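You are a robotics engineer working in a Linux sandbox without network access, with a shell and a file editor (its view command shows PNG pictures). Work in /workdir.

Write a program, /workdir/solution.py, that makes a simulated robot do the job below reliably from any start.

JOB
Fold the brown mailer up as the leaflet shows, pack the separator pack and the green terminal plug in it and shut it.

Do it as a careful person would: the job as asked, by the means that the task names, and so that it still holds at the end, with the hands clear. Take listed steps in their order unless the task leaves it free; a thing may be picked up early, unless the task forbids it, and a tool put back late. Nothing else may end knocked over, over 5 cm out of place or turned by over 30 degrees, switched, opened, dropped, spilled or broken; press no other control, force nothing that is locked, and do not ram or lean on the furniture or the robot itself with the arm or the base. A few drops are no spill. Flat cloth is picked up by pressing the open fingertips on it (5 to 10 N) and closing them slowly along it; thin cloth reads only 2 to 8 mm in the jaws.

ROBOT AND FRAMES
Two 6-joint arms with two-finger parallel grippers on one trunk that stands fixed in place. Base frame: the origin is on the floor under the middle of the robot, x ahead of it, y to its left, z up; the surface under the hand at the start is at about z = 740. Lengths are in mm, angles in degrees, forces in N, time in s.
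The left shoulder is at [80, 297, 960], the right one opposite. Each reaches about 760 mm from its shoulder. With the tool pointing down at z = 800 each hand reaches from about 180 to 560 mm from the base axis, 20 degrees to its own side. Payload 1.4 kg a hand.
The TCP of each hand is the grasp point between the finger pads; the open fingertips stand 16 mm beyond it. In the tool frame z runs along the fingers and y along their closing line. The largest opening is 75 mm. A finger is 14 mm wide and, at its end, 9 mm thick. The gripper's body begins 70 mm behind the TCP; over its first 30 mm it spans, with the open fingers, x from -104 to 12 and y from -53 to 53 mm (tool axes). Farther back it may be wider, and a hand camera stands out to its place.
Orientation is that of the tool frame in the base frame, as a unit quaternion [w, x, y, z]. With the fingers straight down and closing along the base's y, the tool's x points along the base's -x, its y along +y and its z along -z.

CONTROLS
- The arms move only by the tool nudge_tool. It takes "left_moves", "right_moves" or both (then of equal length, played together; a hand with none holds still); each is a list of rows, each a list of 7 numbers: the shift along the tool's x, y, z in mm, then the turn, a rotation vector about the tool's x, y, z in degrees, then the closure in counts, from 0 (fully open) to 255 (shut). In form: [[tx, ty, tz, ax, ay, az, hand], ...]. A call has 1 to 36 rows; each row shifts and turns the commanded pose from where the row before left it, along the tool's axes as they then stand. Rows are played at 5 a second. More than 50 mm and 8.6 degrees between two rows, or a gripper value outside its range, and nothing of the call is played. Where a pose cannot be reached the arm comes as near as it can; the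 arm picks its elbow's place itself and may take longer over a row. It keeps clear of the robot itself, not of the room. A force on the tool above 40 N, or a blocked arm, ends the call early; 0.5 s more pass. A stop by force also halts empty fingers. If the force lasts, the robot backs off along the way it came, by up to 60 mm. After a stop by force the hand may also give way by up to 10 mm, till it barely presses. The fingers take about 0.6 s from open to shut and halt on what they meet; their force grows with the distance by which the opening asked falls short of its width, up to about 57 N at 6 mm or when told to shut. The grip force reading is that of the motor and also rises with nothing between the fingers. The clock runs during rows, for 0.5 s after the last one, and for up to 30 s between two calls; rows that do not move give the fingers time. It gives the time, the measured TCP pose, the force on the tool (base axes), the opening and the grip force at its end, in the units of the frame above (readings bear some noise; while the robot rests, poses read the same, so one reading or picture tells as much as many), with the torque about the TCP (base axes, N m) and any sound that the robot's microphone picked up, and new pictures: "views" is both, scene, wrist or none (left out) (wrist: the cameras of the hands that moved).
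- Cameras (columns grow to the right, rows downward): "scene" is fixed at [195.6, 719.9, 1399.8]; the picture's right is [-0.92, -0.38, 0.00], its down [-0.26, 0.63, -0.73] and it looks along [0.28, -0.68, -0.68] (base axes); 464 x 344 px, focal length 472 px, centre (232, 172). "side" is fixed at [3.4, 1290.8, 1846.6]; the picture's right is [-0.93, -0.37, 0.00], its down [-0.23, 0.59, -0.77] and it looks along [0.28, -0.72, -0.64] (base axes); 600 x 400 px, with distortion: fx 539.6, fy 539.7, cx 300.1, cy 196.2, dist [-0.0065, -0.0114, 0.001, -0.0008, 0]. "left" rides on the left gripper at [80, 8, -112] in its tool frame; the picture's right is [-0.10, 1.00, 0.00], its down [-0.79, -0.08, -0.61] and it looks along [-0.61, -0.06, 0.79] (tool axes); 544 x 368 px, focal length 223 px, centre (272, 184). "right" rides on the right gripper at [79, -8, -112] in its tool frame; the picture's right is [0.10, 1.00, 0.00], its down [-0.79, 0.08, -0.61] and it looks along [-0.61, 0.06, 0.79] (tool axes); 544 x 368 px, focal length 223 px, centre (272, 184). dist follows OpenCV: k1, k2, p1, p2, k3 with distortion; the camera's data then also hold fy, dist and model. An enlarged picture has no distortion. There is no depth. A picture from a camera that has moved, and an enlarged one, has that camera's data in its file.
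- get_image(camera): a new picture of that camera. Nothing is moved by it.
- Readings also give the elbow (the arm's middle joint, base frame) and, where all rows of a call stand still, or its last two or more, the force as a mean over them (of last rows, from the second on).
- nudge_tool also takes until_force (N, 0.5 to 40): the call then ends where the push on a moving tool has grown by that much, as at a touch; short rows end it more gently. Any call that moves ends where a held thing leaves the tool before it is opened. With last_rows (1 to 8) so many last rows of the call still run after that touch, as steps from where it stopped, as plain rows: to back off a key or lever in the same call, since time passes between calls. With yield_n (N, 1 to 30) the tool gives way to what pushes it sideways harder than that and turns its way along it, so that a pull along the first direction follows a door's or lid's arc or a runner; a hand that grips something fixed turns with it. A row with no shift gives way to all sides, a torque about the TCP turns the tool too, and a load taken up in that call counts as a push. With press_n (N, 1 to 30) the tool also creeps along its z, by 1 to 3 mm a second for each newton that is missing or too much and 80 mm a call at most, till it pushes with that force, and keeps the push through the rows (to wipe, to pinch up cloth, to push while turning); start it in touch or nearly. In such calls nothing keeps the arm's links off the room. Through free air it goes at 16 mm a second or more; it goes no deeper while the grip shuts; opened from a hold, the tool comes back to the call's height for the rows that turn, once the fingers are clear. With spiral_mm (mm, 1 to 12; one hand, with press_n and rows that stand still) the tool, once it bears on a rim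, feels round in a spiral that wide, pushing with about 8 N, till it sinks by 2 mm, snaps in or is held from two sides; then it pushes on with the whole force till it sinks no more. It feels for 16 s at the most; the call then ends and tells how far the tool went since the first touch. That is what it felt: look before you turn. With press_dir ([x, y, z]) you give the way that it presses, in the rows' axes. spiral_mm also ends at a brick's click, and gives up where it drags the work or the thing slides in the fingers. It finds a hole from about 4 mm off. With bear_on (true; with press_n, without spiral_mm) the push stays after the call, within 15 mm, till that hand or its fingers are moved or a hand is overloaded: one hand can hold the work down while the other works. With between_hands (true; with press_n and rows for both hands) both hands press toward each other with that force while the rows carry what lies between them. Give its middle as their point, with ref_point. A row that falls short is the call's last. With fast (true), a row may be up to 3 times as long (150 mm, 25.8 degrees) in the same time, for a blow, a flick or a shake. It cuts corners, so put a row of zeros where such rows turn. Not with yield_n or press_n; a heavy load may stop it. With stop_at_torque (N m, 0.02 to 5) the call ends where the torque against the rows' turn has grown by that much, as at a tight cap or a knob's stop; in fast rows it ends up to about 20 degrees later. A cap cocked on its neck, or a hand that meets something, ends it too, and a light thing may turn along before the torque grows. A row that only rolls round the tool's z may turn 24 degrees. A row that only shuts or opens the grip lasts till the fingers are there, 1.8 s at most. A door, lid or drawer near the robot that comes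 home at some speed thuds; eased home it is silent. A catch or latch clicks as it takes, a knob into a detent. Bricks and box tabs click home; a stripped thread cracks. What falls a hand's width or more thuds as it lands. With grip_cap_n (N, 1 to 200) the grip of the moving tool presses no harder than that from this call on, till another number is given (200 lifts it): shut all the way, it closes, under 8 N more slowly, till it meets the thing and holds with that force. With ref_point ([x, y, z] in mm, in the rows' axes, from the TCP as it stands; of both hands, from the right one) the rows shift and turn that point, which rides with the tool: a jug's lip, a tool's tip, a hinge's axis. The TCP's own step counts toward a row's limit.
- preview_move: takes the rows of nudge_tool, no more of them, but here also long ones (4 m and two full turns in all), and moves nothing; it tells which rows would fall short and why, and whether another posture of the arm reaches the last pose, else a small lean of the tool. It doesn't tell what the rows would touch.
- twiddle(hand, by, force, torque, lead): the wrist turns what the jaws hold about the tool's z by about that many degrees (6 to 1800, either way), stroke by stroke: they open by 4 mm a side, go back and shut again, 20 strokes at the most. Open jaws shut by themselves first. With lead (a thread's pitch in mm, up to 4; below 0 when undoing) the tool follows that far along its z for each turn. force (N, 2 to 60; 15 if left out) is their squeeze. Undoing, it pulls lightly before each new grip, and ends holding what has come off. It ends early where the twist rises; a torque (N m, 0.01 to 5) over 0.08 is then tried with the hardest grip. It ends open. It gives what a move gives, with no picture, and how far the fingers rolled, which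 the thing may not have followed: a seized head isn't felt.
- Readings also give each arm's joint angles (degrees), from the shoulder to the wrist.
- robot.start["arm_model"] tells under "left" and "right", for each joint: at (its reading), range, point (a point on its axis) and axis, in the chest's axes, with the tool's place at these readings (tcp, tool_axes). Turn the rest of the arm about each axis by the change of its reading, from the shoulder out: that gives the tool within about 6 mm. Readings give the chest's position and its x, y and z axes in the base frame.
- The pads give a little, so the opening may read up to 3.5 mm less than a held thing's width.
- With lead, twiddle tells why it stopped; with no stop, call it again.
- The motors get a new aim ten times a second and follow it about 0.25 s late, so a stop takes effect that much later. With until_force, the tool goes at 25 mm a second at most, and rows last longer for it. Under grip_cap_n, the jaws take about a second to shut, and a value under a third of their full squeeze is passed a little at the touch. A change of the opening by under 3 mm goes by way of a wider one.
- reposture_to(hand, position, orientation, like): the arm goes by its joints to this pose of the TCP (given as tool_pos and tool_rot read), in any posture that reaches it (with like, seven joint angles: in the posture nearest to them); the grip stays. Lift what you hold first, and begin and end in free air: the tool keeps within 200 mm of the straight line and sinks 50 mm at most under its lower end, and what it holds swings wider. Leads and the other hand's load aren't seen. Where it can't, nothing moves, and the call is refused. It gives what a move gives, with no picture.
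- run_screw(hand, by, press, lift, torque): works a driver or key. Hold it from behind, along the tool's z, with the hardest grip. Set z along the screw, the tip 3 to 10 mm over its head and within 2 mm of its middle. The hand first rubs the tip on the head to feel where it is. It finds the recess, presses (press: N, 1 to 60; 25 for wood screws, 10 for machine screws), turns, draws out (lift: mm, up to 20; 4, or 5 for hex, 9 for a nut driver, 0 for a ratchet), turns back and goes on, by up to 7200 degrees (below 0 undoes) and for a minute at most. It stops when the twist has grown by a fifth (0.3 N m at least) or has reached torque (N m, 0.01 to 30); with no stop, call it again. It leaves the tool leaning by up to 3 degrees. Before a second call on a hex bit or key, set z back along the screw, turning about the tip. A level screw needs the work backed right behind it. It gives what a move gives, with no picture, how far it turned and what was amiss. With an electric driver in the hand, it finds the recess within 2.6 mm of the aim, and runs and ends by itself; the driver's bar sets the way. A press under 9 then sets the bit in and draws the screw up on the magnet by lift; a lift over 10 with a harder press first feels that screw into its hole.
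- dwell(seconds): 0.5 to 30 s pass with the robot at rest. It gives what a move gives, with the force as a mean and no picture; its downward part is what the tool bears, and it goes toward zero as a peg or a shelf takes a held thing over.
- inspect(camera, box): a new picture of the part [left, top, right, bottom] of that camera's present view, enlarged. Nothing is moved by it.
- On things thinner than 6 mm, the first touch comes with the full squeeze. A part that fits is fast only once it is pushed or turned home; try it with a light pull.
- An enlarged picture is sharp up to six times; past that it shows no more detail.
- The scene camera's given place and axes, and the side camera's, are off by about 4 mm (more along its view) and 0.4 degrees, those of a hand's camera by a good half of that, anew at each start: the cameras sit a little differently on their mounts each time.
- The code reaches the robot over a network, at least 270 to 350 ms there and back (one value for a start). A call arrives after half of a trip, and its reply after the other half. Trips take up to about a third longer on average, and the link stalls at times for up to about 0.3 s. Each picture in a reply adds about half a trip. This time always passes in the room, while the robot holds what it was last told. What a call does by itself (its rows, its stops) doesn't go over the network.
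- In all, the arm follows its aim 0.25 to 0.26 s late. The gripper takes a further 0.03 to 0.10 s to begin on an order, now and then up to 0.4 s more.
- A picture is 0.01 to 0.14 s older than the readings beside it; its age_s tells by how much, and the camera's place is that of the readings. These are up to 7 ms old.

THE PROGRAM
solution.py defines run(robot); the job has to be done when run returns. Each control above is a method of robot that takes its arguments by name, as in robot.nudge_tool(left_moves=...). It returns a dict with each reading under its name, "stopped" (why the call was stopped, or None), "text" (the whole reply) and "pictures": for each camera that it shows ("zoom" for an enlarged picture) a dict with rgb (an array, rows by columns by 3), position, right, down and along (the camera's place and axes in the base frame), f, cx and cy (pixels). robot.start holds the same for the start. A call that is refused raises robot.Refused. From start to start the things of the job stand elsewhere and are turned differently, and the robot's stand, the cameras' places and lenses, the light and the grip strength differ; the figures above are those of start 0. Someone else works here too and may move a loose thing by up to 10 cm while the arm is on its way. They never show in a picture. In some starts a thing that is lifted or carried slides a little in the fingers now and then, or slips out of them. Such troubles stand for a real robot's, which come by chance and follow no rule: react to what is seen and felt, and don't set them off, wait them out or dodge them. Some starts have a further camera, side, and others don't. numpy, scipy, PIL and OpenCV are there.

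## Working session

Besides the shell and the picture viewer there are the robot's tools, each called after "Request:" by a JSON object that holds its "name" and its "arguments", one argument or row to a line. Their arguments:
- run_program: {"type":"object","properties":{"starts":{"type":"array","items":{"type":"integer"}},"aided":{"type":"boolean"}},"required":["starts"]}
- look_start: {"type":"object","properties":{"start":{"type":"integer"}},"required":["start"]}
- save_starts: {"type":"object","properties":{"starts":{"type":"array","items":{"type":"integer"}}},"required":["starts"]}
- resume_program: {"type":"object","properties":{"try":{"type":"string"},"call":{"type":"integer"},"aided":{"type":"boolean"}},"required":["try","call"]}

Start 0 reads:
time_s: 0.0
left_tool_pos: [299.2, 257.7, 1001.8]
left_tool_rot: [-0.001, 0.002, 1.0, 0.0]
left_force: [0.0, -0.1, -0.7]
left_wrist_torque: [0.03, -0.03, -0.01]
left_grip_width: 75.0
left_grip_force: 0.0
left_joint angles: [8.5, 3.3, 0.0, 96.3, 80.5, 90.0, 8.3]
left_elbow: [94.1, 297.4, 1225.0]
right_tool_pos: [269.3, -32.6, 949.2]
right_tool_rot: [0.002, -0.007, 1.0, -0.001]
right_force: [0.1, -0.6, -0.1]
right_wrist_torque: [0.01, -0.02, 0.03]
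right_grip_width: 75.0
right_grip_force: 0.1
right_joint angles: [46.7, 21.5, 0.0, 85.9, 72.5, 90.2, 45.9]
right_elbow: [139.7, -211.5, 1205.6]
chest position: [0.1, -0.1, 960.1]
chest axes: [[1.0, -0.0002, 0.0], [0.0002, 1.0, 0.0], [0.0, 0.0, 1.0]]
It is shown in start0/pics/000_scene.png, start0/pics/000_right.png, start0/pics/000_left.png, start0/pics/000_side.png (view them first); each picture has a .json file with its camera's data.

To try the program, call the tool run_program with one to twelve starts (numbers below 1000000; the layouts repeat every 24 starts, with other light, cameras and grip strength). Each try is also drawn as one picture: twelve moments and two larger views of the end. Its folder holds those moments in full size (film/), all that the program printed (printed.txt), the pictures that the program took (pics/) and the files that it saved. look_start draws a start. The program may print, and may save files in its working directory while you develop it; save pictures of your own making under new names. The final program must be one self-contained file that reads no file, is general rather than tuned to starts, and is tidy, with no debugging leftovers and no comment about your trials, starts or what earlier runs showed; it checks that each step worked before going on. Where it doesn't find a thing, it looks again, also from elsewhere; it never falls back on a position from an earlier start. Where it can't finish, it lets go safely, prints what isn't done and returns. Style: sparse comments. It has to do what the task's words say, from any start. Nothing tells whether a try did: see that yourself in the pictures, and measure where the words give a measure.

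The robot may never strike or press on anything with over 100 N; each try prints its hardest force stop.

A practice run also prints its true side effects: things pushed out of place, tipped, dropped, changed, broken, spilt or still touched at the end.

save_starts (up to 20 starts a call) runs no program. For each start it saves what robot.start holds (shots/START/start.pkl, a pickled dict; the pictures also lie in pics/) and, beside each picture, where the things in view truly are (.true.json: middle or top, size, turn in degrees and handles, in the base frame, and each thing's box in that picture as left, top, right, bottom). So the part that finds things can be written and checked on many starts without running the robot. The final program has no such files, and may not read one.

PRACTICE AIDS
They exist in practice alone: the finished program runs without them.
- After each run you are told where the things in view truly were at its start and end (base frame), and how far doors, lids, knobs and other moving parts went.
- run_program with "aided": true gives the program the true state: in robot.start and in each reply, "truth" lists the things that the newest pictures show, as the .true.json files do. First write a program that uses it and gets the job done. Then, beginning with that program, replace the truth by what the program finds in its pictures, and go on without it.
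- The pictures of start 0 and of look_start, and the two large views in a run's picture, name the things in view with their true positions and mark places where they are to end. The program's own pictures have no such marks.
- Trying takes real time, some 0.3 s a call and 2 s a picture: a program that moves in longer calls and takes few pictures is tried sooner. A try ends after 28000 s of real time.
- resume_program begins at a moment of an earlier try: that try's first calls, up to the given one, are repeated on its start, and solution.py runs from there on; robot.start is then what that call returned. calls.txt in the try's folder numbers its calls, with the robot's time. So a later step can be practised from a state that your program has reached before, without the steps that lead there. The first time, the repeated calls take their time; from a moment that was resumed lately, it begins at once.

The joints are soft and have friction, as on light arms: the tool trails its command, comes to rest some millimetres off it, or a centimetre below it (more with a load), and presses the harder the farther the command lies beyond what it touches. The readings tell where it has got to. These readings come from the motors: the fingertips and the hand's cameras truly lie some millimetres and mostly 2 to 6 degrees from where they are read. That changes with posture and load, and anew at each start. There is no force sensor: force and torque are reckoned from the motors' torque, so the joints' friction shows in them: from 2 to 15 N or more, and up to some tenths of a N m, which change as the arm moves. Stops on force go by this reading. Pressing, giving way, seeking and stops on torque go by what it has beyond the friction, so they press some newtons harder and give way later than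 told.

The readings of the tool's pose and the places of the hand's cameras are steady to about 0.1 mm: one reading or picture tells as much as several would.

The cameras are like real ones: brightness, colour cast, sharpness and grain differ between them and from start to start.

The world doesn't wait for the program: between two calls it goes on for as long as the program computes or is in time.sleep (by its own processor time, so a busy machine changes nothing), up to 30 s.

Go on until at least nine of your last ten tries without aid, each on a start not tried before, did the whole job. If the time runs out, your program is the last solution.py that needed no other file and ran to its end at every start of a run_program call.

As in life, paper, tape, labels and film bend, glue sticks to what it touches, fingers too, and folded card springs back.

```bash
cd /workdir; ls -laR . | head -100; nproc; free -g; python3 -V; pip list 2>/dev/null | head -60
```

```text
.:
total 16
drwxr-xr-x  4 agent agent 4096 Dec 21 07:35 .
drwxr-xr-x 22 root  root  4096 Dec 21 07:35 ..
drwxr-xr-x  2 agent agent 4096 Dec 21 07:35 pics
drwxr-xr-x  3 agent agent 4096 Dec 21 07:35 start0

./pics:
total 8
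drwxr-xr-x 2 agent agent 4096 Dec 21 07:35 .
drwxr-xr-x 4 agent agent 4096 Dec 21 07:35 ..

./start0:
total 12
drwxr-xr-x 3 agent agent 4096 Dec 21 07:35 .
drwxr-xr-x 4 agent agent 4096 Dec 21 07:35 ..
drwxr-xr-x 2 agent agent 4096 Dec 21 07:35 pics

./start0/pics:
total 1100
drwxr-xr-x 2 agent agent   4096 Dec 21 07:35 .
drwxr-xr-x 3 agent agent   4096 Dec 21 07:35 ..
-rw-r--r-- 1 agent agent    195 Jan  1  1970 000_left.json
-rw-r--r-- 1 agent agent 272435 Jan  1  1970 000_left.png
-rw-r--r-- 1 agent agent    195 Jan  1  1970 000_right.json
-rw-r--r-- 1 agent agent 254956 Jan  1  1970 000_right.png
-rw-r--r-- 1 agent agent    196 Jan  1  1970 000_scene.json
-rw-r--r-- 1 agent agent 239527 Jan  1  1970 000_scene.png
-rw-r--r-- 1 agent agent    274 Jan  1  1970 000_side.json
-rw-r--r-- 1 agent agent 326846 Jan  1  1970 000_side.png
2
               total        used        free      shared  buff/cache   available
Mem:               3           0           3           0           0           3
Swap:              0           0           0
Python 3.13.15
```

View /workdir/start0/pics/000_scene.png

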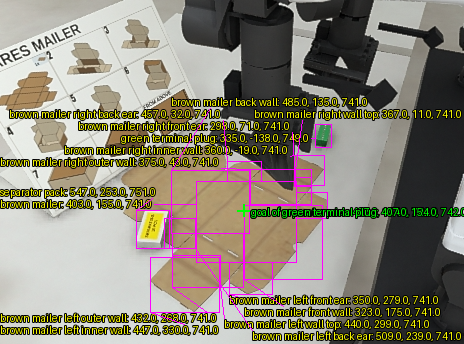

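View /workdir/start0/pics/000_side.png

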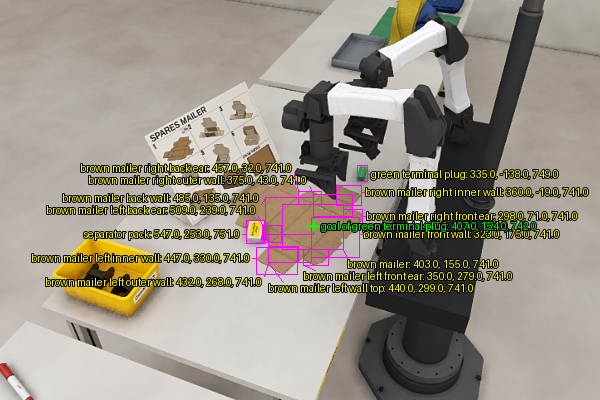

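View /workdir/start0/pics/000_left.png

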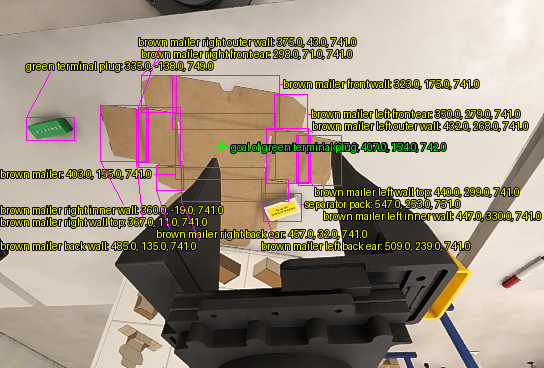

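View /workdir/start0/pics/000_right.png

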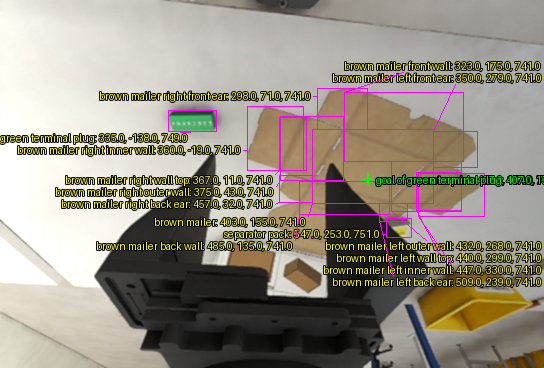

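Request:
{"name": "save_starts", "arguments": {
  "starts": [0,1,2,3,4,5,6,7,8,9,10,11]
}}

```text
shots/0: start.pkl, pics/000_scene.true.json, pics/000_right.true.json, pics/000_left.true.json, pics/000_side.true.json
shots/1: start.pkl, pics/000_scene.true.json, pics/000_right.true.json, pics/000_left.true.json, pics/000_side.true.json
shots/2: start.pkl, pics/000_scene.true.json, pics/000_right.true.json, pics/000_left.true.json, pics/000_side.true.json
shots/3: start.pkl, pics/000_scene.true.json, pics/000_right.true.json, pics/000_left.true.json, pics/000_side.true.json
shots/4: start.pkl, pics/000_scene.true.json, pics/000_right.true.json, pics/000_left.true.json, pics/000_side.true.json
shots/5: start.pkl, pics/000_scene.true.json, pics/000_right.true.json, pics/000_left.true.json, pics/000_side.true.json
shots/6: start.pkl, pics/000_scene.true.json, pics/000_right.true.json, pics/000_left.true.json, pics/000_side.true.json
shots/7: start.pkl, pics/000_scene.true.json, pics/000_right.true.json, pics/000_left.true.json, pics/000_side.true.json
shots/8: start.pkl, pics/000_scene.true.json, pics/000_right.true.json, pics/000_left.true.json, pics/000_side.true.json
shots/9: start.pkl, pics/000_scene.true.json, pics/000_right.true.json, pics/000_left.true.json, pics/000_side.true.json
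shots/10: start.pkl, pics/000_scene.true.json, pics/000_right.true.json, pics/000_left.true.json, pics/000_side.true.json
shots/11: start.pkl, pics/000_scene.true.json, pics/000_right.true.json, pics/000_left.true.json, pics/000_side.true.json
```

```bash
cd /workdir; cat start0/pics/*.json; python3 -c "
import numpy, scipy, cv2, PIL; print(numpy.__version__, scipy.__version__, cv2.__version__, PIL.__version__)
import pkgutil; print([m.name for m in pkgutil.iter_modules() if not m.name.startswith('_')][-400:])"
```

```text
{"position": [219.7, 266.0, 1114.3], "right": [0.101, 0.9949, -0.0034], "down": [0.7879, -0.078, 0.6109], "along": [0.6075, -0.0644, -0.7917], "f": 222.9, "cx": 272.0, "cy": 184.0, "age_s": 0.03}{"position": [190.0, -41.3, 1060.9], "right": [-0.1107, 0.9938, -0.004], "down": [0.7844, 0.0899, 0.6138], "along": [0.6104, 0.0648, -0.7895], "f": 222.9, "cx": 272.0, "cy": 184.0, "age_s": 0.04}{"position": [195.6, 719.9, 1399.8], "right": [-0.924, -0.3825, 0.0], "down": [-0.2596, 0.6271, -0.7344], "along": [0.2809, -0.6786, -0.6787], "f": 472.0, "cx": 232.0, "cy": 172.0, "age_s": 0.077}{"position": [3.4, 1290.8, 1846.6], "right": [-0.9309, -0.3654, 0.0], "down": [-0.2321, 0.5912, -0.7724], "along": [0.2822, -0.719, -0.6351], "f": 539.6, "cx": 300.1, "cy": 196.2, "fy": 539.7, "dist": [-0.0065, -0.0114, 0.001, -0.0008, 0], "model": "radial", "age_s": 0.049}2.3.5 1.16.1 4.12.0 12.3.0
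['cv2', 'robot_link', 'abc', 'antigravity', 'argparse', 'ast', 'asyncio', 'base64', 'bdb', 'bisect', 'bz2', 'cProfile', 'calendar', 'cmd', 'code', 'codecs', 'codeop', 'collections', 'colorsys', 'compileall', 'concurrent', 'configparser', 'contextlib', 'contextvars', 'copy', 'copyreg', 'csv', 'ctypes', 'curses', 'dataclasses', 'datetime', 'dbm', 'decimal', 'difflib', 'dis', 'doctest', 'email', 'encodings', 'ensurepip', 'enum', 'filecmp', 'fileinput', 'fnmatch', 'fractions', 'ftplib', 'functools', 'genericpath', 'getopt', 'getpass', 'gettext', 'glob', 'graphlib', 'gzip', 'hashlib', 'heapq', 'hmac', 'html', 'http', 'idlelib', 'imaplib', 'importlib', 'inspect', 'io', 'ipaddress', 'json', 'keyword', 'linecache', 'locale', 'logging', 'lzma', 'mailbox', 'mimetypes', 'modulefinder', 'multiprocessing', 'netrc', 'ntpath', 'nturl2path', 'numbers', 'opcode', 'operator', 'optparse', 'os', 'pathlib', 'pdb', 'pickle', 'pickletools', 'pkgutil', 'platform', 'plistlib', 'poplib', 'posixpath', 'pprint', 'profile', 'pstats', 'pty', 'py_compile', 'pyclbr', 'pydoc', 'pydoc_data', 'queue', 'quopri', 'random', 're', 'reprlib', 'rlcompleter', 'runpy', 'sched', 'secrets', 'selectors', 'shelve', 'shlex', 'shutil', 'signal', 'site', 'smtplib', 'socket', 'socketserver', 'sqlite3', 'sre_compile', 'sre_constants', 'sre_parse', 'ssl', 'stat', 'statistics', 'string', 'stringprep', 'struct', 'subprocess', 'symtable', 'sysconfig', 'tabnanny', 'tarfile', 'tempfile', 'test', 'textwrap', 'this', 'threading', 'timeit', 'tkinter', 'token', 'tokenize', 'tomllib', 'trace', 'traceback', 'tracemalloc', 'tty', 'turtle', 'turtledemo', 'types', 'typing', 'unittest', 'urllib', 'uuid', 'venv', 'warnings', 'wave', 'weakref', 'webbrowser', 'wsgiref', 'xml', 'xmlrpc', 'zipapp', 'zipfile', 'zipimport', 'zoneinfo', 'array',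 'binascii', 'cmath', 'fcntl', 'grp', 'math', 'mmap', 'pyexpat', 'readline', 'resource', 'select', 'syslog', 'termios', 'unicodedata', 'xxlimited', 'xxlimited_35', 'xxsubtype', 'zlib', 'OpenGL', 'PIL', 'absl', 'etils', 'fsspec', 'glfw', 'importlib_resources', 'mujoco', 'numpy', 'scipy', 'typing_extensions', 'zipp']
```

```bash
cd /workdir; ls shots/0 shots/0/pics; cat shots/0/pics/000_scene.true.json; echo; python3 -c "
import pickle
d=pickle.load(open('shots/0/start.pkl','rb'))
for k,v in d.items():
    if k=='pictures':
        for c,p in v.items(): print(c,{a:(b.shape if hasattr(b,'shape') and a=='rgb' else b) for a,b in p.items()})
    else: print(k,':',v)
"
```

```text
shots/0:
pics
start.pkl

shots/0/pics:
000_left.json
000_left.png
000_left.true.json
000_right.json
000_right.png
000_right.true.json
000_scene.json
000_scene.png
000_scene.true.json
000_side.json
000_side.png
000_side.true.json
{"time_s": 0.0, "things": [{"name": "brown mailer", "centre": [403.0, 155.0, 741.0], "size": [171.0, 107.0, 2.0], "yaw": -104.0, "tilt": 0, "foot_top_z": [740.0, 742.0], "box": [196, 181, 296, 262]}, {"name": "separator pack", "centre": [547.0, 253.0, 751.0], "size": [72.0, 44.0, 18.0], "yaw": -73.0, "tilt": 3, "foot_top_z": [740.0, 762.0], "box": [136, 210, 169, 248]}, {"name": "brown mailer inside", "top": [407.0, 154.0, 742.0], "size": [132.0, 81.0], "yaw": -104.0}, {"name": "green terminal plug", "centre": [335.0, -138.0, 749.0], "size": [61.0, 24.0, 18.0], "yaw": 96.0, "tilt": 0, "foot_top_z": [740.0, 758.0], "box": [315, 124, 331, 147]}, {"name": "brown mailer right inner wall", "centre": [360.0, -19.0, 741.0], "handles": [[354.0, -41.0, 741.0]], "moves": "turns", "axis": [-0.97, 0.24, 0.0], "pivot": [367.0, 9.0, 741.0], "now": 0.0, "shut_open": [90.0, 0.0], "box": [294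, 155, 324, 185]}, {"name": "brown mailer right front ear", "centre": [298.0, 71.0, 741.0], "handles": [[297.0, 53.0, 741.0]], "moves": "turns", "axis": [-0.97, 0.24, 0.0], "pivot": [302.0, 95.0, 741.0], "now": -0.0, "shut_open": [90.0, 0.0], "box": [296, 192, 327, 218]}, {"name": "brown mailer right wall top", "centre": [367.0, 11.0, 741.0], "moves": "turns", "axis": [-0.97, 0.24, 0.0], "pivot": [368.0, 14.0, 741.0], "now": 0.0, "shut_open": [90.0, 0.0], "box": [294, 177, 311, 186]}, {"name": "brown mailer right outer wall", "centre": [375.0, 43.0, 741.0], "moves": "turns", "axis": [-0.97, 0.24, 0.0], "pivot": [383.0, 72.0, 741.0], "now": -0.0, "shut_open": [90.0, 0.0], "box": [250, 169, 311, 204]}, {"name": "brown mailer left front ear", "centre": [350.0, 279.0, 741.0], "handles": [[358.0, 295.0, 741.0]], "moves": "turns", "axis": [0.97, -0.24, 0.0], "pivot": [342.0, 257.0, 741.0], "now": -0.0, "shut_open": [90.0, 0.0], "box": [229, 262, 272, 294]}, {"name": "brown mailer front wall", "centre": [323.0, 175.0, 741.0], "moves": "turns", "axis": [0.24, 0.97, 0.0], "pivot": [352.0, 168.0, 741.0], "now": 0.0, "shut_open": [90.0, 0.0], "box": [244, 205, 322, 279]}, {"name": "brown mailer right back ear", "centre": [457.0, 32.0, 741.0], "handles": [[449.0, 15.0, 741.0]], "moves": "turns", "axis": [-0.97, 0.24, 0.0], "pivot": [465.0, 54.0, 741.0], "now": 0.0, "shut_open": [90.0, 0.0], "box": [227, 161, 261, 181]}, {"name": "brown mailer left outer wall", "centre": [432.0, 268.0, 741.0], "moves": "turns", "axis": [0.97, -0.24, 0.0], "pivot": [424.0, 238.0, 741.0], "now": 0.0, "shut_open": [90.0, 0.0], "box": [172, 233, 243, 287]}, {"name": "brown mailer left wall top", "centre": [440.0, 299.0, 741.0], "moves": "turns", "axis": [0.97, -0.24, 0.0], "pivot": [439.0, 297.0, 741.0],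 "now": 0.0, "shut_open": [90.0, 0.0], "box": [172, 255, 220, 287]}, {"name": "brown mailer left inner wall", "centre": [447.0, 330.0, 741.0], "handles": [[453.0, 351.0, 741.0]], "moves": "turns", "axis": [0.97, -0.24, 0.0], "pivot": [440.0, 301.0, 741.0], "now": 0.0, "shut_open": [90.0, 0.0], "box": [150, 257, 219, 312]}, {"name": "brown mailer left back ear", "centre": [509.0, 239.0, 741.0], "handles": [[509.0, 257.0, 741.0]], "moves": "turns", "axis": [0.97, -0.24, 0.0], "pivot": [505.0, 216.0, 741.0], "now": -0.0, "shut_open": [90.0, 0.0], "box": [164, 218, 195, 248]}, {"name": "brown mailer back wall", "centre": [485.0, 135.0, 741.0], "moves": "turns", "axis": [-0.24, -0.97, 0.0], "pivot": [455.0, 142.0, 741.0], "now": -0.0, "shut_open": [90.0, 0.0], "box": [171, 170, 249, 233]}]}
stopped : None
text : time_s: 0.0
left_tool_pos: [299.2, 257.7, 1001.8]
left_tool_rot: [-0.001, 0.002, 1.0, 0.0]
left_force: [0.0, -0.1, -0.7]
left_wrist_torque: [0.03, -0.03, -0.01]
left_grip_width: 75.0
left_grip_force: 0.0
left_joint angles: [8.5, 3.3, 0.0, 96.3, 80.5, 90.0, 8.3]
left_elbow: [94.1, 297.4, 1225.0]
right_tool_pos: [269.3, -32.6, 949.2]
right_tool_rot: [0.002, -0.007, 1.0, -0.001]
right_force: [0.1, -0.6, -0.1]
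right_wrist_torque: [0.01, -0.02, 0.03]
right_grip_width: 75.0
right_grip_force: 0.1
right_joint angles: [46.7, 21.5, 0.0, 85.9, 72.5, 90.2, 45.9]
right_elbow: [139.7, -211.5, 1205.6]
chest position: [0.1, -0.1, 960.1]
chest axes: [[1.0, -0.0002, 0.0], [0.0002, 1.0, 0.0], [0.0, 0.0, 1.0]]
time_s : 0.0
left_tool_pos : [299.2, 257.7, 1001.8]
left_tool_rot : [-0.001, 0.002, 1.0, 0.0]
left_force : [0.0, -0.1, -0.7]
left_wrist_torque : [0.03, -0.03, -0.01]
left_grip_width : 75.0
left_grip_force : 0.0
left_joint angles : [8.5, 3.3, 0.0, 96.3, 80.5, 90.0, 8.3]
left_elbow : [94.1, 297.4, 1225.0]
right_tool_pos : [269.3, -32.6, 949.2]
right_tool_rot : [0.002, -0.007, 1.0, -0.001]
right_force : [0.1, -0.6, -0.1]
right_wrist_torque : [0.01, -0.02, 0.03]
right_grip_width : 75.0
right_grip_force : 0.1
right_joint angles : [46.7, 21.5, 0.0, 85.9, 72.5, 90.2, 45.9]
right_elbow : [139.7, -211.5, 1205.6]
chest position : [0.1, -0.1, 960.1]
chest axes : [[1.0, -0.0002, 0.0], [0.0002, 1.0, 0.0], [0.0, 0.0, 1.0]]
scene {'position': array([ 195.6,  719.9, 1399.8]), 'right': array([-0.924 , -0.3825,  0.    ]), 'down': array([-0.2596,  0.6271, -0.7344]), 'along': array([ 0.2809, -0.6786, -0.6787]), 'f': 472.0, 'cx': 232.0, 'cy': 172.0, 'age_s': 0.077, 'rgb': (344, 464, 3)}
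right {'position': array([ 190. ,  -41.3, 1060.9]), 'right': array([-0.1107,  0.9938, -0.004 ]), 'down': array([0.7844, 0.0899, 0.6138]), 'along': array([ 0.6104,  0.0648, -0.7895]), 'f': 222.9, 'cx': 272.0, 'cy': 184.0, 'age_s': 0.04, 'rgb': (368, 544, 3)}
left {'position': array([ 219.7,  266. , 1114.3]), 'right': array([ 0.101 ,  0.9949, -0.0034]), 'down': array([ 0.7879, -0.078 ,  0.6109]), 'along': array([ 0.6075, -0.0644, -0.7917]), 'f': 222.9, 'cx': 272.0, 'cy': 184.0, 'age_s': 0.03, 'rgb': (368, 544, 3)}
side {'position': array([   3.4, 1290.8, 1846.6]), 'right': array([-0.9309, -0.3654,  0.    ]), 'down': array([-0.2321,  0.5912, -0.7724]), 'along': array([ 0.2822, -0.719 , -0.6351]), 'f': 539.6, 'cx': 300.1, 'cy': 196.2, 'fy': 539.7, 'dist': array([-0.0065, -0.0114,  0.001 , -0.0008,  0.    ]), 'model': 'radial', 'age_s': 0.049, 'rgb': (400, 600, 3)}
arm_model : {'left': {'at': [8.48, 3.3, 0.0, 96.26, 80.52, 89.96, 8.31], 'range': [[-148.0, 173.0], [-88.0, 118.0], [0.0, 0.0], [2.0, 175.0], [-88.0, 88.0], [2.0, 178.0], [-118.0, 118.0]], 'point': [[60.0, 300.0, -40.9], [79.8, 297.0, 0.0], [79.8, 297.0, 0.0], [94.8, 294.8, 263.6], [343.6, 257.7, 282.0], [382.6, 251.9, 208.0], [343.5, 257.7, 172.7]], 'axis': [[0.0, 0.0, -1.0], [0.1475, 0.9891, 0.0], [0.0, 0.0, 0.0], [0.1475, 0.9891, 0.0], [0.1475, 0.9891, 0.0], [0.9891, -0.1475, -0.0014], [0.0015, 0.0004, 1.0]], 'slides': [False, False, False, False, False, False, False], 'tcp': [299.3, 257.8, 41.8], 'tool_axes': [[-1.0, 0.003, 0.0015], [0.003, 1.0, -0.0004], [-0.0015, -0.0004, -1.0]]}, 'right': {'at': [46.68, 21.51, 0.0, 85.89, 72.55, 90.17, 45.89], 'range': [[-148.0, 173.0], [-88.0, 118.0], [0.0, 0.0], [2.0, 175.0], [-88.0, 88.0], [2.0, 178.0], [-118.0, 118.0]], 'point': [[60.0, -300.0, -40.9], [73.7, -285.4, 0.0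], [73.7, -285.4, 0.0], [140.1, -215.0, 245.6], [312.8, -31.9, 229.6], [340.0, -3.1, 155.7], [313.0, -31.9, 120.3]], 'axis': [[0.0, 0.0, 1.0], [-0.7276, 0.686, 0.0], [0.0, 0.0, 0.0], [-0.7276, 0.686, 0.0], [-0.7276, 0.686, 0.0], [-0.686, -0.7276, -0.001], [0.0028, -0.0013, -1.0]], 'slides': [False, False, False, False, False, False, False], 'tcp': [269.3, -32.6, -10.8], 'tool_axes': [[-0.9999, -0.0139, -0.0028], [-0.0139, 0.9999, -0.0013], [0.0028, -0.0013, -1.0]]}}
```

Request:
{"name": "save_starts", "arguments": {
  "starts": [12,13,14,15,16,17,18,19,20,21,22,23]
}}

```text
shots/12: start.pkl, pics/000_scene.true.json, pics/000_right.true.json, pics/000_left.true.json, pics/000_side.true.json
shots/13: start.pkl, pics/000_scene.true.json, pics/000_right.true.json, pics/000_left.true.json, pics/000_side.true.json
shots/14: start.pkl, pics/000_scene.true.json, pics/000_right.true.json, pics/000_left.true.json, pics/000_side.true.json
shots/15: start.pkl, pics/000_scene.true.json, pics/000_right.true.json, pics/000_left.true.json, pics/000_side.true.json
shots/16: start.pkl, pics/000_scene.true.json, pics/000_right.true.json, pics/000_left.true.json, pics/000_side.true.json
shots/17: start.pkl, pics/000_scene.true.json, pics/000_right.true.json, pics/000_left.true.json, pics/000_side.true.json
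shots/18: start.pkl, pics/000_scene.true.json, pics/000_right.true.json, pics/000_left.true.json, pics/000_side.true.json
shots/19: start.pkl, pics/000_scene.true.json, pics/000_right.true.json, pics/000_left.true.json, pics/000_side.true.json
shots/20: start.pkl, pics/000_scene.true.json, pics/000_right.true.json, pics/000_left.true.json, pics/000_side.true.json
shots/21: start.pkl, pics/000_scene.true.json, pics/000_right.true.json, pics/000_left.true.json, pics/000_side.true.json
shots/22: start.pkl, pics/000_scene.true.json, pics/000_right.true.json, pics/000_left.true.json, pics/000_side.true.json
shots/23: start.pkl, pics/000_scene.true.json, pics/000_right.true.json, pics/000_left.true.json, pics/000_side.true.json
```

```bash
cd /workdir; mkdir -p tools view; cat > tools/sheet.py <<'E'
import sys,pickle,numpy as np,cv2
from PIL import Image
cam=sys.argv[1]; ss=[int(a) for a in sys.argv[3:]]
ims=[]
for s in ss:
    d=pickle.load(open(f'shots/{s}/start.pkl','rb'))
    p=d['pictures'].get(cam)
    im=p['rgb'].copy() if p else np.zeros((400,600,3),np.uint8)
    im=cv2.resize(im,(464,344))
    cv2.putText(im,str(s),(5,20),0,0.7,(255,0,0),2); ims.append(im)
while len(ims)%4: ims.append(ims[0]*0)
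Image.fromarray(np.vstack([np.hstack(ims[i:i+4]) for i in range(0,len(ims),4)])).save(sys.argv[2])
E
python3 tools/sheet.py scene view/s1.png 0 1 2 3 4 5 6 7 8 9 10 11; python3 tools/sheet.py scene view/s2.png 12 13 14 15 16 17 18 19 20 21 22 23
python3 - <<'E'
import json,glob,pickle
for s in range(24):
    T={}
    for f in glob.glob(f'shots/{s}/pics/*.true.json'):
        for t in json.load(open(f))['things']: T[t['name']]=t
    d=pickle.load(open(f'shots/{s}/start.pkl','rb'))
    print(s,list(d['pictures']),d['left_tool_pos'],d['right_tool_pos'],d['chest position'],d['pictures']['scene']['position'])
    for n,t in T.items():
        if 'size' in t: print('    ',n,t.get('centre',t.get('top')),t['size'],t['yaw'],t.get('tilt'),t.get('foot_top_z'))
E
```

```text
0 ['scene', 'right', 'left', 'side'] [299.2, 257.7, 1001.8] [269.3, -32.6, 949.2] [0.1, -0.1, 960.1] [ 195.6  719.9 1399.8]
     brown mailer [403.0, 155.0, 741.0] [171.0, 107.0, 2.0] -104.0 0 [740.0, 742.0]
     separator pack [547.0, 253.0, 751.0] [72.0, 44.0, 18.0] -73.0 3 [740.0, 762.0]
     brown mailer inside [407.0, 154.0, 742.0] [132.0, 81.0] -104.0 None None
     green terminal plug [335.0, -138.0, 749.0] [61.0, 24.0, 18.0] 96.0 0 [740.0, 758.0]
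1 ['scene', 'right', 'left', 'side'] [260.6, 79.5, 1003.3] [236.1, -490.3, 1014.6] [-0.1, -0.1, 960.0] [ 284.9  675.6 1369.3]
     brown mailer [434.0, -81.0, 741.0] [171.0, 107.0, 2.0] -86.0 0 [740.0, 742.0]
     separator pack [439.0, 273.0, 749.0] [72.0, 44.0, 18.0] 173.0 0 [740.0, 758.0]
     brown mailer inside [438.0, -81.0, 742.0] [132.0, 81.0] -86.0 None None
     green terminal plug [620.0, -382.0, 749.0] [61.0, 24.0, 18.0] 138.0 0 [740.0, 758.0]
2 ['scene', 'right', 'left', 'side'] [306.4, 127.6, 996.5] [262.6, -467.5, 984.8] [-0.1, 0.1, 959.9] [ 695.6  651.8 1442.4]
     brown mailer [412.0, -16.0, 741.0] [171.0, 107.0, 2.0] 70.0 0 [740.0, 742.0]
     separator pack [369.0, 322.0, 749.0] [72.0, 44.0, 18.0] -143.0 0 [740.0, 758.0]
     brown mailer inside [408.0, -15.0, 742.0] [132.0, 81.0] 70.0 None None
     green terminal plug [483.0, -297.0, 749.0] [61.0, 24.0, 18.0] 92.0 0 [740.0, 758.0]
3 ['scene', 'right', 'left', 'side'] [268.0, 52.5, 981.4] [231.0, -497.5, 1019.2] [-0.1, 0.2, 960.0] [ 604.4  632.3 1341.7]
     brown mailer [353.0, -88.0, 741.0] [171.0, 107.0, 2.0] -74.0 0 [740.0, 742.0]
     separator pack [385.0, 239.0, 749.0] [72.0, 44.0, 18.0] -57.0 0 [740.0, 758.0]
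     brown mailer inside [357.0, -86.0, 742.0] [132.0, 81.0] -74.0 None None
     green terminal plug [540.0, -348.0, 749.0] [61.0, 24.0, 18.0] -56.0 0 [740.0, 758.0]
4 ['scene', 'right', 'left', 'side'] [352.5, 176.0, 949.7] [335.0, -510.4, 951.0] [0.0, 0.1, 959.9] [ 110.7  688.5 1363.1]
     brown mailer [442.0, -9.0, 741.0] [171.0, 107.0, 2.0] -110.0 0 [740.0, 742.0]
     separator pack [488.0, 365.0, 749.0] [72.0, 44.0, 18.0] -32.0 0 [740.0, 758.0]
     brown mailer inside [446.0, -10.0, 742.0] [132.0, 81.0] -110.0 None None
     green terminal plug [474.0, -227.0, 749.0] [61.0, 24.0, 18.0] 5.0 0 [740.0, 758.0]
5 ['scene', 'right', 'left', 'side'] [308.8, 121.3, 1002.1] [307.0, -125.4, 950.5] [0.1, 0.1, 960.0] [ 282.6  694.2 1341.6]
     brown mailer [318.0, -19.0, 741.0] [171.0, 107.0, 2.0] 23.0 0 [740.0, 742.0]
     separator pack [451.0, 201.0, 749.0] [72.0, 44.0, 18.0] 121.0 0 [740.0, 758.0]
     brown mailer inside [316.0, -15.0, 742.0] [132.0, 81.0] 23.0 None None
     green terminal plug [334.0, -290.0, 749.0] [61.0, 24.0, 18.0] 95.0 0 [740.0, 758.0]
6 ['scene', 'right', 'left', 'side'] [287.7, 425.6, 946.4] [230.9, -496.7, 980.7] [0.0, -0.1, 960.0] [1258.4  -38.3 1414.1]
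     brown mailer [440.0, -86.0, 741.0] [171.0, 107.0, 2.0] -84.0 0 [740.0, 742.0]
     separator pack [561.0, 171.0, 749.0] [72.0, 44.0, 18.0] -100.0 0 [740.0, 758.0]
     brown mailer inside [444.0, -85.0, 742.0] [132.0, 81.0] -84.0 None None
     green terminal plug [341.0, -320.0, 749.0] [61.0, 24.0, 18.0] -149.0 0 [740.0, 758.0]
7 ['scene', 'right', 'left', 'side'] [344.6, 191.6, 950.6] [309.1, -123.4, 982.9] [0.2, -0.1, 960.1] [  51.5 -636.8 1407.8]
     brown mailer [469.0, -5.0, 741.0] [171.0, 107.0, 2.0] 144.0 0 [740.0, 742.0]
     separator pack [357.0, 368.0, 749.0] [72.0, 44.0, 18.0] 137.0 0 [740.0, 758.0]
     brown mailer inside [467.0, -9.0, 742.0] [132.0, 81.0] 144.0 None None
     green terminal plug [442.0, -306.0, 749.0] [61.0, 24.0, 18.0] 157.0 0 [740.0, 758.0]
8 ['scene', 'right', 'left', 'side'] [316.0, 113.1, 983.7] [247.9, -481.1, 1002.0] [0.1, -0.0, 960.0] [ 277.5 -621.2 1620.3]
     brown mailer [408.0, -68.0, 741.0] [171.0, 107.0, 2.0] -111.0 0 [740.0, 742.0]
     separator pack [403.0, 297.0, 749.0] [72.0, 44.0, 18.0] -116.0 0 [740.0, 758.0]
     brown mailer inside [412.0, -69.0, 742.0] [132.0, 81.0] -111.0 None None
     green terminal plug [478.0, -288.0, 749.0] [61.0, 24.0, 18.0] 170.0 0 [740.0, 758.0]
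9 ['scene', 'right', 'left', 'side'] [344.1, 193.0, 950.3] [316.9, -96.5, 951.3] [-0.0, -0.2, 960.0] [ 351.9 -787.8 1384.8]
     brown mailer [478.0, 61.0, 741.0] [171.0, 107.0, 2.0] 149.0 0 [740.0, 742.0]
     separator pack [482.0, 275.0, 749.0] [72.0, 44.0, 18.0] 154.0 0 [740.0, 758.0]
     brown mailer inside [475.0, 58.0, 742.0] [132.0, 81.0] 149.0 None None
     green terminal plug [466.0, -331.0, 749.0] [61.0, 24.0, 18.0] -19.0 0 [740.0, 758.0]
10 ['scene', 'right', 'left', 'side'] [219.4, 496.7, 1015.6] [323.0, -77.8, 950.1] [-0.0, 0.1, 959.9] [ 243.4  880.6 1364.5]
     brown mailer [431.0, 133.0, 741.0] [171.0, 107.0, 2.0] -126.0 0 [740.0, 742.0]
     separator pack [579.0, 369.0, 749.0] [72.0, 44.0, 18.0] 26.0 0 [740.0, 758.0]
     brown mailer inside [434.0, 131.0, 742.0] [132.0, 81.0] -126.0 None None
     green terminal plug [475.0, -260.0, 749.0] [61.0, 24.0, 18.0] 25.0 0 [740.0, 758.0]
11 ['scene', 'right', 'left', 'side'] [300.0, 145.2, 1007.0] [319.0, -528.8, 953.1] [-0.0, 0.1, 959.9] [ 198.9 -631.9 1628. ]
     brown mailer [427.0, -28.0, 741.0] [171.0, 107.0, 2.0] -70.0 0 [740.0, 742.0]
     separator pack [687.0, 191.0, 749.0] [72.0, 44.0, 18.0] 114.0 0 [740.0, 758.0]
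     brown mailer inside [430.0, -27.0, 742.0] [132.0, 81.0] -70.0 None None
     green terminal plug [574.0, -177.0, 749.0] [61.0, 24.0, 18.0] 101.0 0 [740.0, 758.0]
12 ['scene', 'right', 'left', 'side'] [365.1, 461.9, 951.1] [325.0, -222.0, 988.3] [0.1, -0.3, 960.0] [ -81.9 -976.5 1553.4]
     brown mailer [404.0, -66.0, 741.0] [171.0, 107.0, 2.0] -88.0 0 [740.0, 742.0]
     separator pack [494.0, 114.0, 749.0] [72.0, 44.0, 18.0] -82.0 0 [740.0, 758.0]
     brown mailer inside [408.0, -66.0, 742.0] [132.0, 81.0] -88.0 None None
     green terminal plug [329.0, -353.0, 749.0] [61.0, 24.0, 18.0] 175.0 0 [740.0, 758.0]
13 ['scene', 'right', 'left', 'side'] [306.2, 316.7, 980.0] [269.6, -3.4, 949.8] [0.1, 0.1, 959.9] [ 145.5 1129.9 1611. ]
     brown mailer [311.0, 144.0, 741.0] [171.0, 107.0, 2.0] -92.0 0 [740.0, 742.0]
     separator pack [467.0, 443.0, 749.0] [72.0, 44.0, 18.0] -107.0 0 [740.0, 758.0]
     brown mailer inside [315.0, 144.0, 742.0] [132.0, 81.0] -92.0 None None
     green terminal plug [278.0, -158.0, 749.0] [61.0, 24.0, 18.0] 115.0 0 [740.0, 758.0]
14 ['scene', 'right', 'left', 'side'] [264.6, 580.8, 952.1] [265.1, -58.8, 950.3] [-0.1, 0.0, 959.9] [1079.3  571.8 1917.3]
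     brown mailer [349.0, 155.0, 741.0] [171.0, 107.0, 2.0] -113.0 0 [740.0, 742.0]
     separator pack [586.0, 332.0, 749.0] [72.0, 44.0, 18.0] 3.0 0 [740.0, 758.0]
     brown mailer inside [352.0, 153.0, 742.0] [132.0, 81.0] -113.0 None None
     green terminal plug [217.0, -340.0, 749.0] [61.0, 24.0, 18.0] -12.0 0 [740.0, 758.0]
15 ['scene', 'right', 'left', 'side'] [305.5, 546.4, 951.3] [276.2, -445.4, 1009.8] [-0.2, 0.1, 960.2] [ 229.8 -550.8 1647.9]
     brown mailer [376.0, 51.0, 741.0] [171.0, 107.0, 2.0] -115.0 0 [740.0, 742.0]
     separator pack [512.0, 228.0, 751.0] [72.0, 44.0, 18.0] -118.0 2 [740.0, 761.0]
     brown mailer inside [379.0, 50.0, 742.0] [132.0, 81.0] -115.0 None None
     green terminal plug [455.0, -203.0, 749.0] [61.0, 24.0, 18.0] 51.0 0 [740.0, 758.0]
16 ['scene', 'right', 'left', 'side'] [340.5, 502.4, 951.8] [308.6, -544.9, 952.0] [0.0, 0.0, 960.1] [1136.7 -270.8 1608.5]
     brown mailer [391.0, -41.0, 741.0] [171.0, 107.0, 2.0] -38.0 0 [740.0, 742.0]
     separator pack [679.0, 243.0, 749.0] [72.0, 44.0, 18.0] -7.0 0 [740.0, 758.0]
     brown mailer inside [393.0, -38.0, 742.0] [132.0, 81.0] -38.0 None None
     green terminal plug [613.0, -309.0, 749.0] [61.0, 24.0, 18.0] 112.0 0 [740.0, 758.0]
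17 ['scene', 'right', 'left', 'side'] [368.5, 252.6, 950.5] [287.1, -427.5, 997.2] [0.1, -0.1, 960.0] [ -78.4 -398.4 1652.2]
     brown mailer [427.0, 86.0, 741.0] [171.0, 107.0, 2.0] -104.0 0 [740.0, 742.0]
     separator pack [342.0, 308.0, 749.0] [72.0, 44.0, 18.0] -118.0 0 [740.0, 758.0]
     brown mailer inside [431.0, 85.0, 742.0] [132.0, 81.0] -104.0 None None
     green terminal plug [618.0, -188.0, 749.0] [61.0, 24.0, 18.0] -70.0 0 [740.0, 758.0]
18 ['scene', 'right', 'left', 'side'] [223.4, 502.2, 1020.2] [292.3, -417.6, 947.3] [0.1, 0.1, 960.0] [ 639.  -724.4 1417.7]
     brown mailer [347.0, 98.0, 741.0] [171.0, 107.0, 2.0] -65.0 0 [740.0, 742.0]
     separator pack [449.0, 315.0, 750.0] [72.0, 44.0, 18.0] -180.0 3 [740.0, 760.0]
     brown mailer inside [351.0, 99.0, 742.0] [132.0, 81.0] -65.0 None None
     green terminal plug [551.0, -166.0, 749.0] [61.0, 24.0, 18.0] 94.0 0 [740.0, 758.0]
19 ['scene', 'right', 'left', 'side'] [302.0, 140.7, 1017.9] [274.5, -445.1, 977.1] [-0.0, 0.1, 960.1] [ 180.4  663.4 1520.4]
     brown mailer [278.0, -4.0, 741.0] [171.0, 107.0, 2.0] -104.0 0 [740.0, 742.0]
     separator pack [525.0, 357.0, 749.0] [72.0, 44.0, 18.0] -48.0 0 [740.0, 758.0]
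     brown mailer inside [282.0, -5.0, 742.0] [132.0, 81.0] -104.0 None None
     green terminal plug [595.0, -185.0, 749.0] [61.0, 24.0, 18.0] -51.0 0 [740.0, 758.0]
20 ['scene', 'right', 'left', 'side'] [339.8, 204.0, 950.4] [300.5, -142.5, 1005.7] [0.1, 0.0, 959.9] [ 431.8 -648.2 1374.1]
     brown mailer [335.0, 25.0, 741.0] [171.0, 107.0, 2.0] -115.0 0 [740.0, 742.0]
     separator pack [410.0, 242.0, 750.0] [72.0, 44.0, 18.0] 92.0 2 [740.0, 761.0]
     brown mailer inside [339.0, 24.0, 742.0] [132.0, 81.0] -115.0 None None
     green terminal plug [443.0, -221.0, 749.0] [61.0, 24.0, 18.0] 31.0 0 [740.0, 758.0]
21 ['scene', 'right', 'left', 'side'] [347.1, 495.5, 950.6] [370.9, -220.6, 950.3] [0.0, -0.1, 959.9] [ 189.5  606.4 1670.4]
     brown mailer [473.0, -40.0, 741.0] [171.0, 107.0, 2.0] -157.0 0 [740.0, 742.0]
     separator pack [456.0, 230.0, 749.0] [72.0, 44.0, 18.0] 46.0 0 [740.0, 758.0]
     brown mailer inside [475.0, -44.0, 742.0] [132.0, 81.0] -157.0 None None
     green terminal plug [451.0, -345.0, 749.0] [61.0, 24.0, 18.0] -5.0 0 [740.0, 758.0]
22 ['scene', 'right', 'left', 'side'] [320.7, 85.0, 951.0] [252.0, -476.5, 975.1] [0.0, 0.1, 960.1] [ 266.2 -585.5 1629.8]
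     brown mailer [365.0, -53.0, 741.0] [171.0, 107.0, 2.0] -98.0 0 [740.0, 742.0]
     separator pack [488.0, 231.0, 749.0] [72.0, 44.0, 18.0] 111.0 0 [740.0, 758.0]
     brown mailer inside [369.0, -54.0, 742.0] [132.0, 81.0] -98.0 None None
     green terminal plug [605.0, -225.0, 749.0] [61.0, 24.0, 18.0] -74.0 0 [740.0, 758.0]
23 ['scene', 'right', 'left', 'side'] [309.3, 539.3, 950.5] [274.0, -450.5, 980.5] [-0.0, 0.0, 960.1] [ 335.   690.  1633.8]
     brown mailer [370.0, 41.0, 741.0] [171.0, 107.0, 2.0] -117.0 0 [740.0, 742.0]
     separator pack [644.0, 263.0, 749.0] [72.0, 44.0, 18.0] 162.0 0 [740.0, 758.0]
     brown mailer inside [374.0, 39.0, 742.0] [132.0, 81.0] -117.0 None None
     green terminal plug [621.0, -227.0, 749.0] [61.0, 24.0, 18.0] -92.0 0 [740.0, 758.0]
```

View /workdir/view/s1.png

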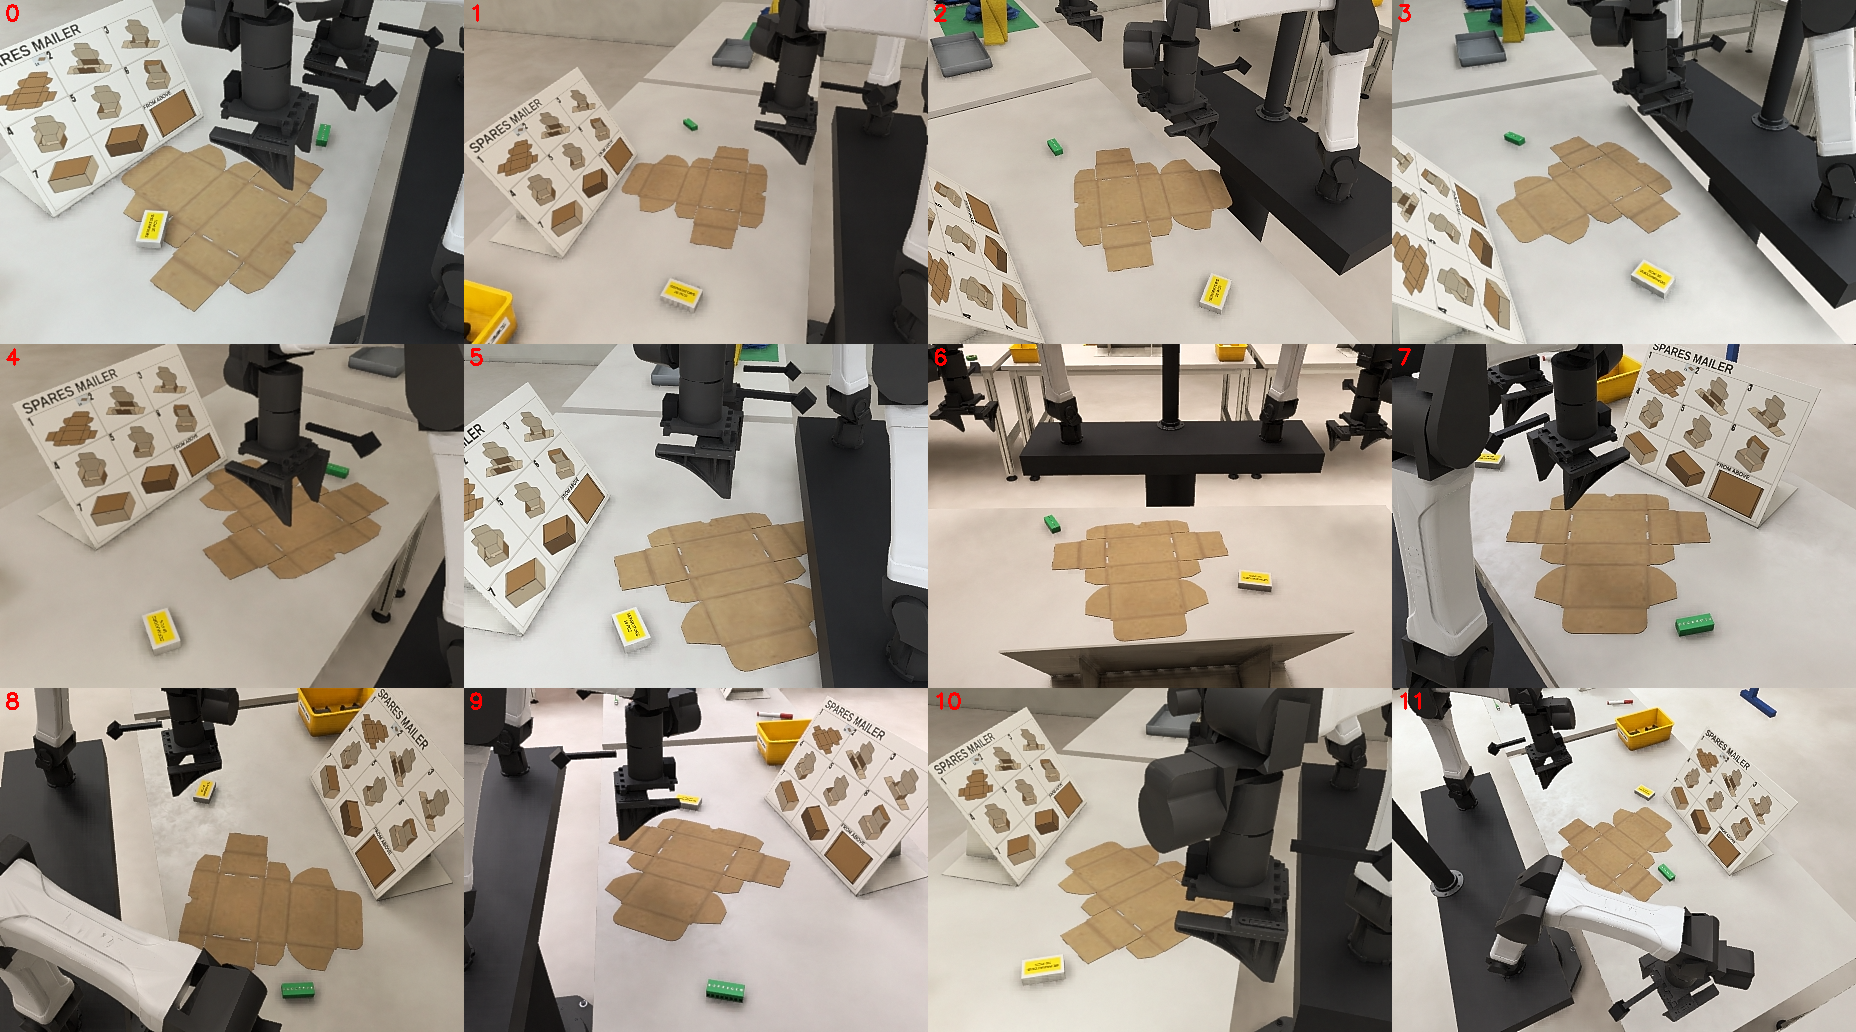

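View /workdir/view/s2.png

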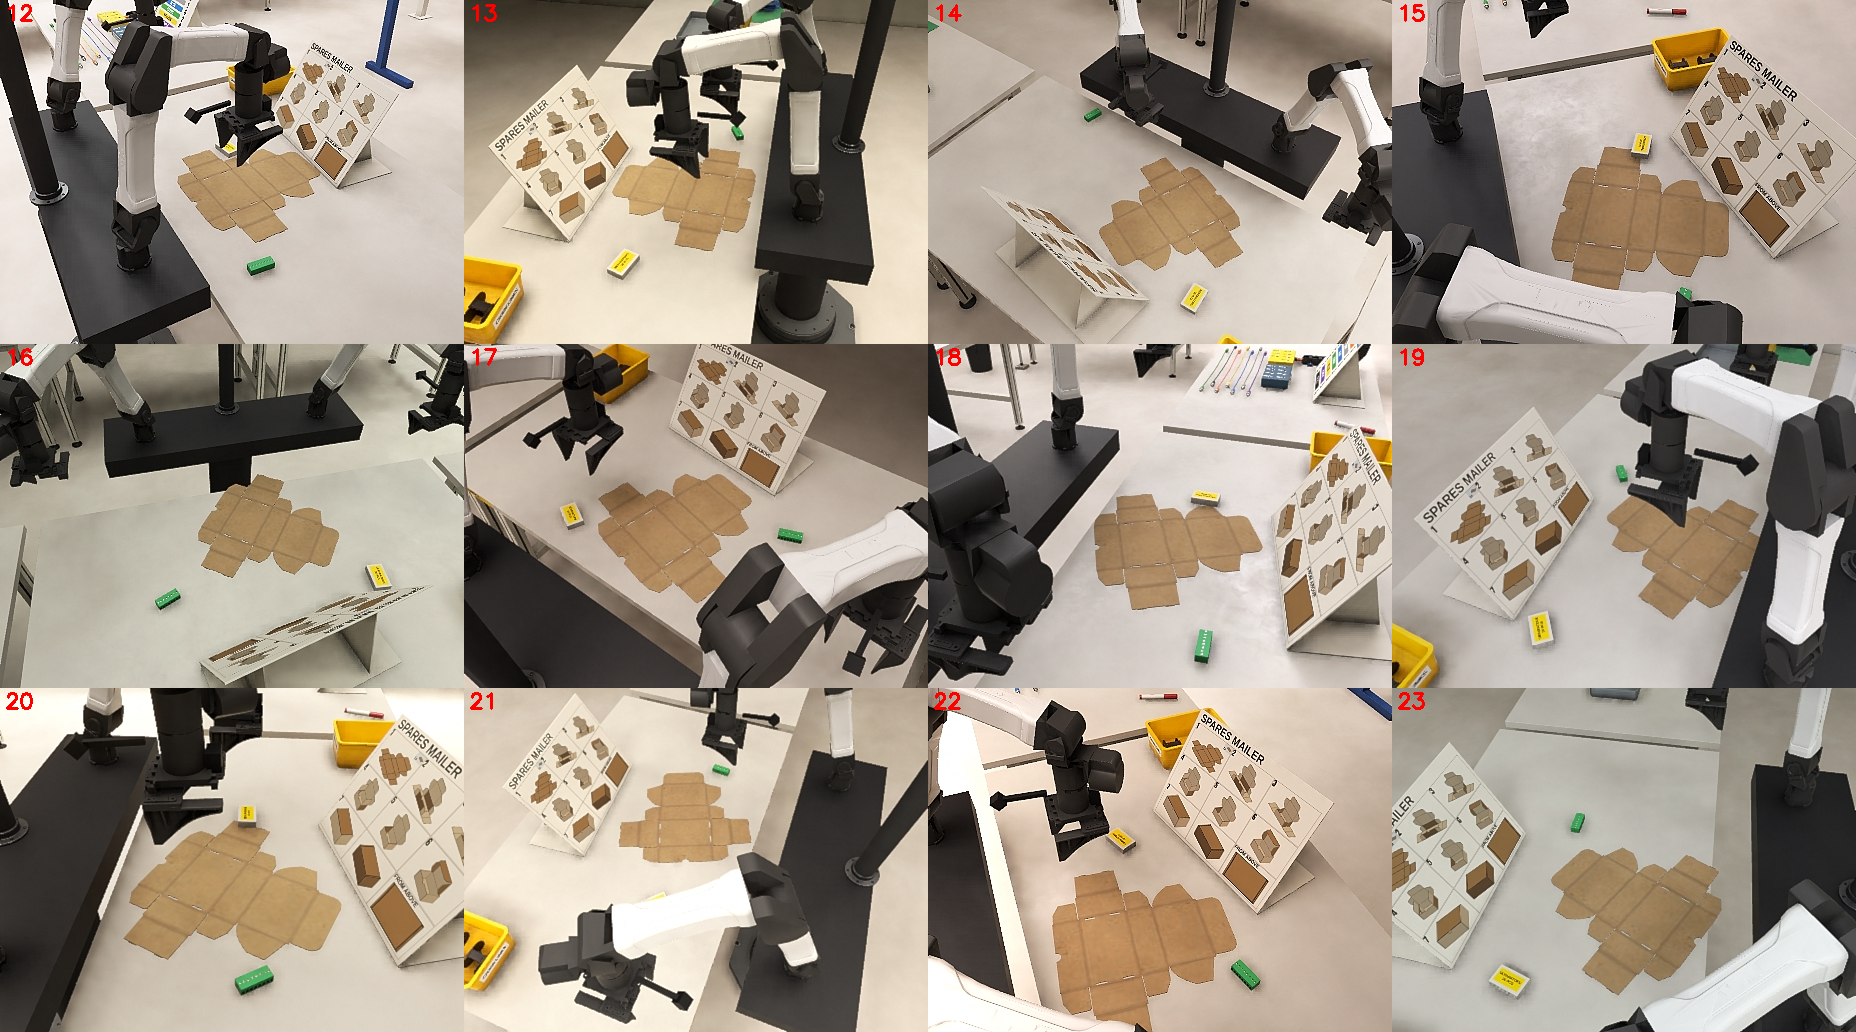

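```bash
cd /workdir; cat > solution.py <<'E'
import numpy as np, pickle
def run(robot):
    print(robot.start.get('truth'))
    print([a for a in dir(robot) if not a.startswith('_')])
    for box in ([240,0,420,90],[240,0,350,100],[330,20,440,120],[225,70,335,160],[310,100,420,190],[110,140,320,300],[110,140,215,220],[215,140,320,220],[110,215,215,295],[215,215,320,295]):
        r=robot.inspect(camera='scene',box=box)
        print(r['text'], {k:(v if k!='rgb' else v.shape) for k,v in r['pictures']['zoom'].items()})
E
```

```text
(no output)
```

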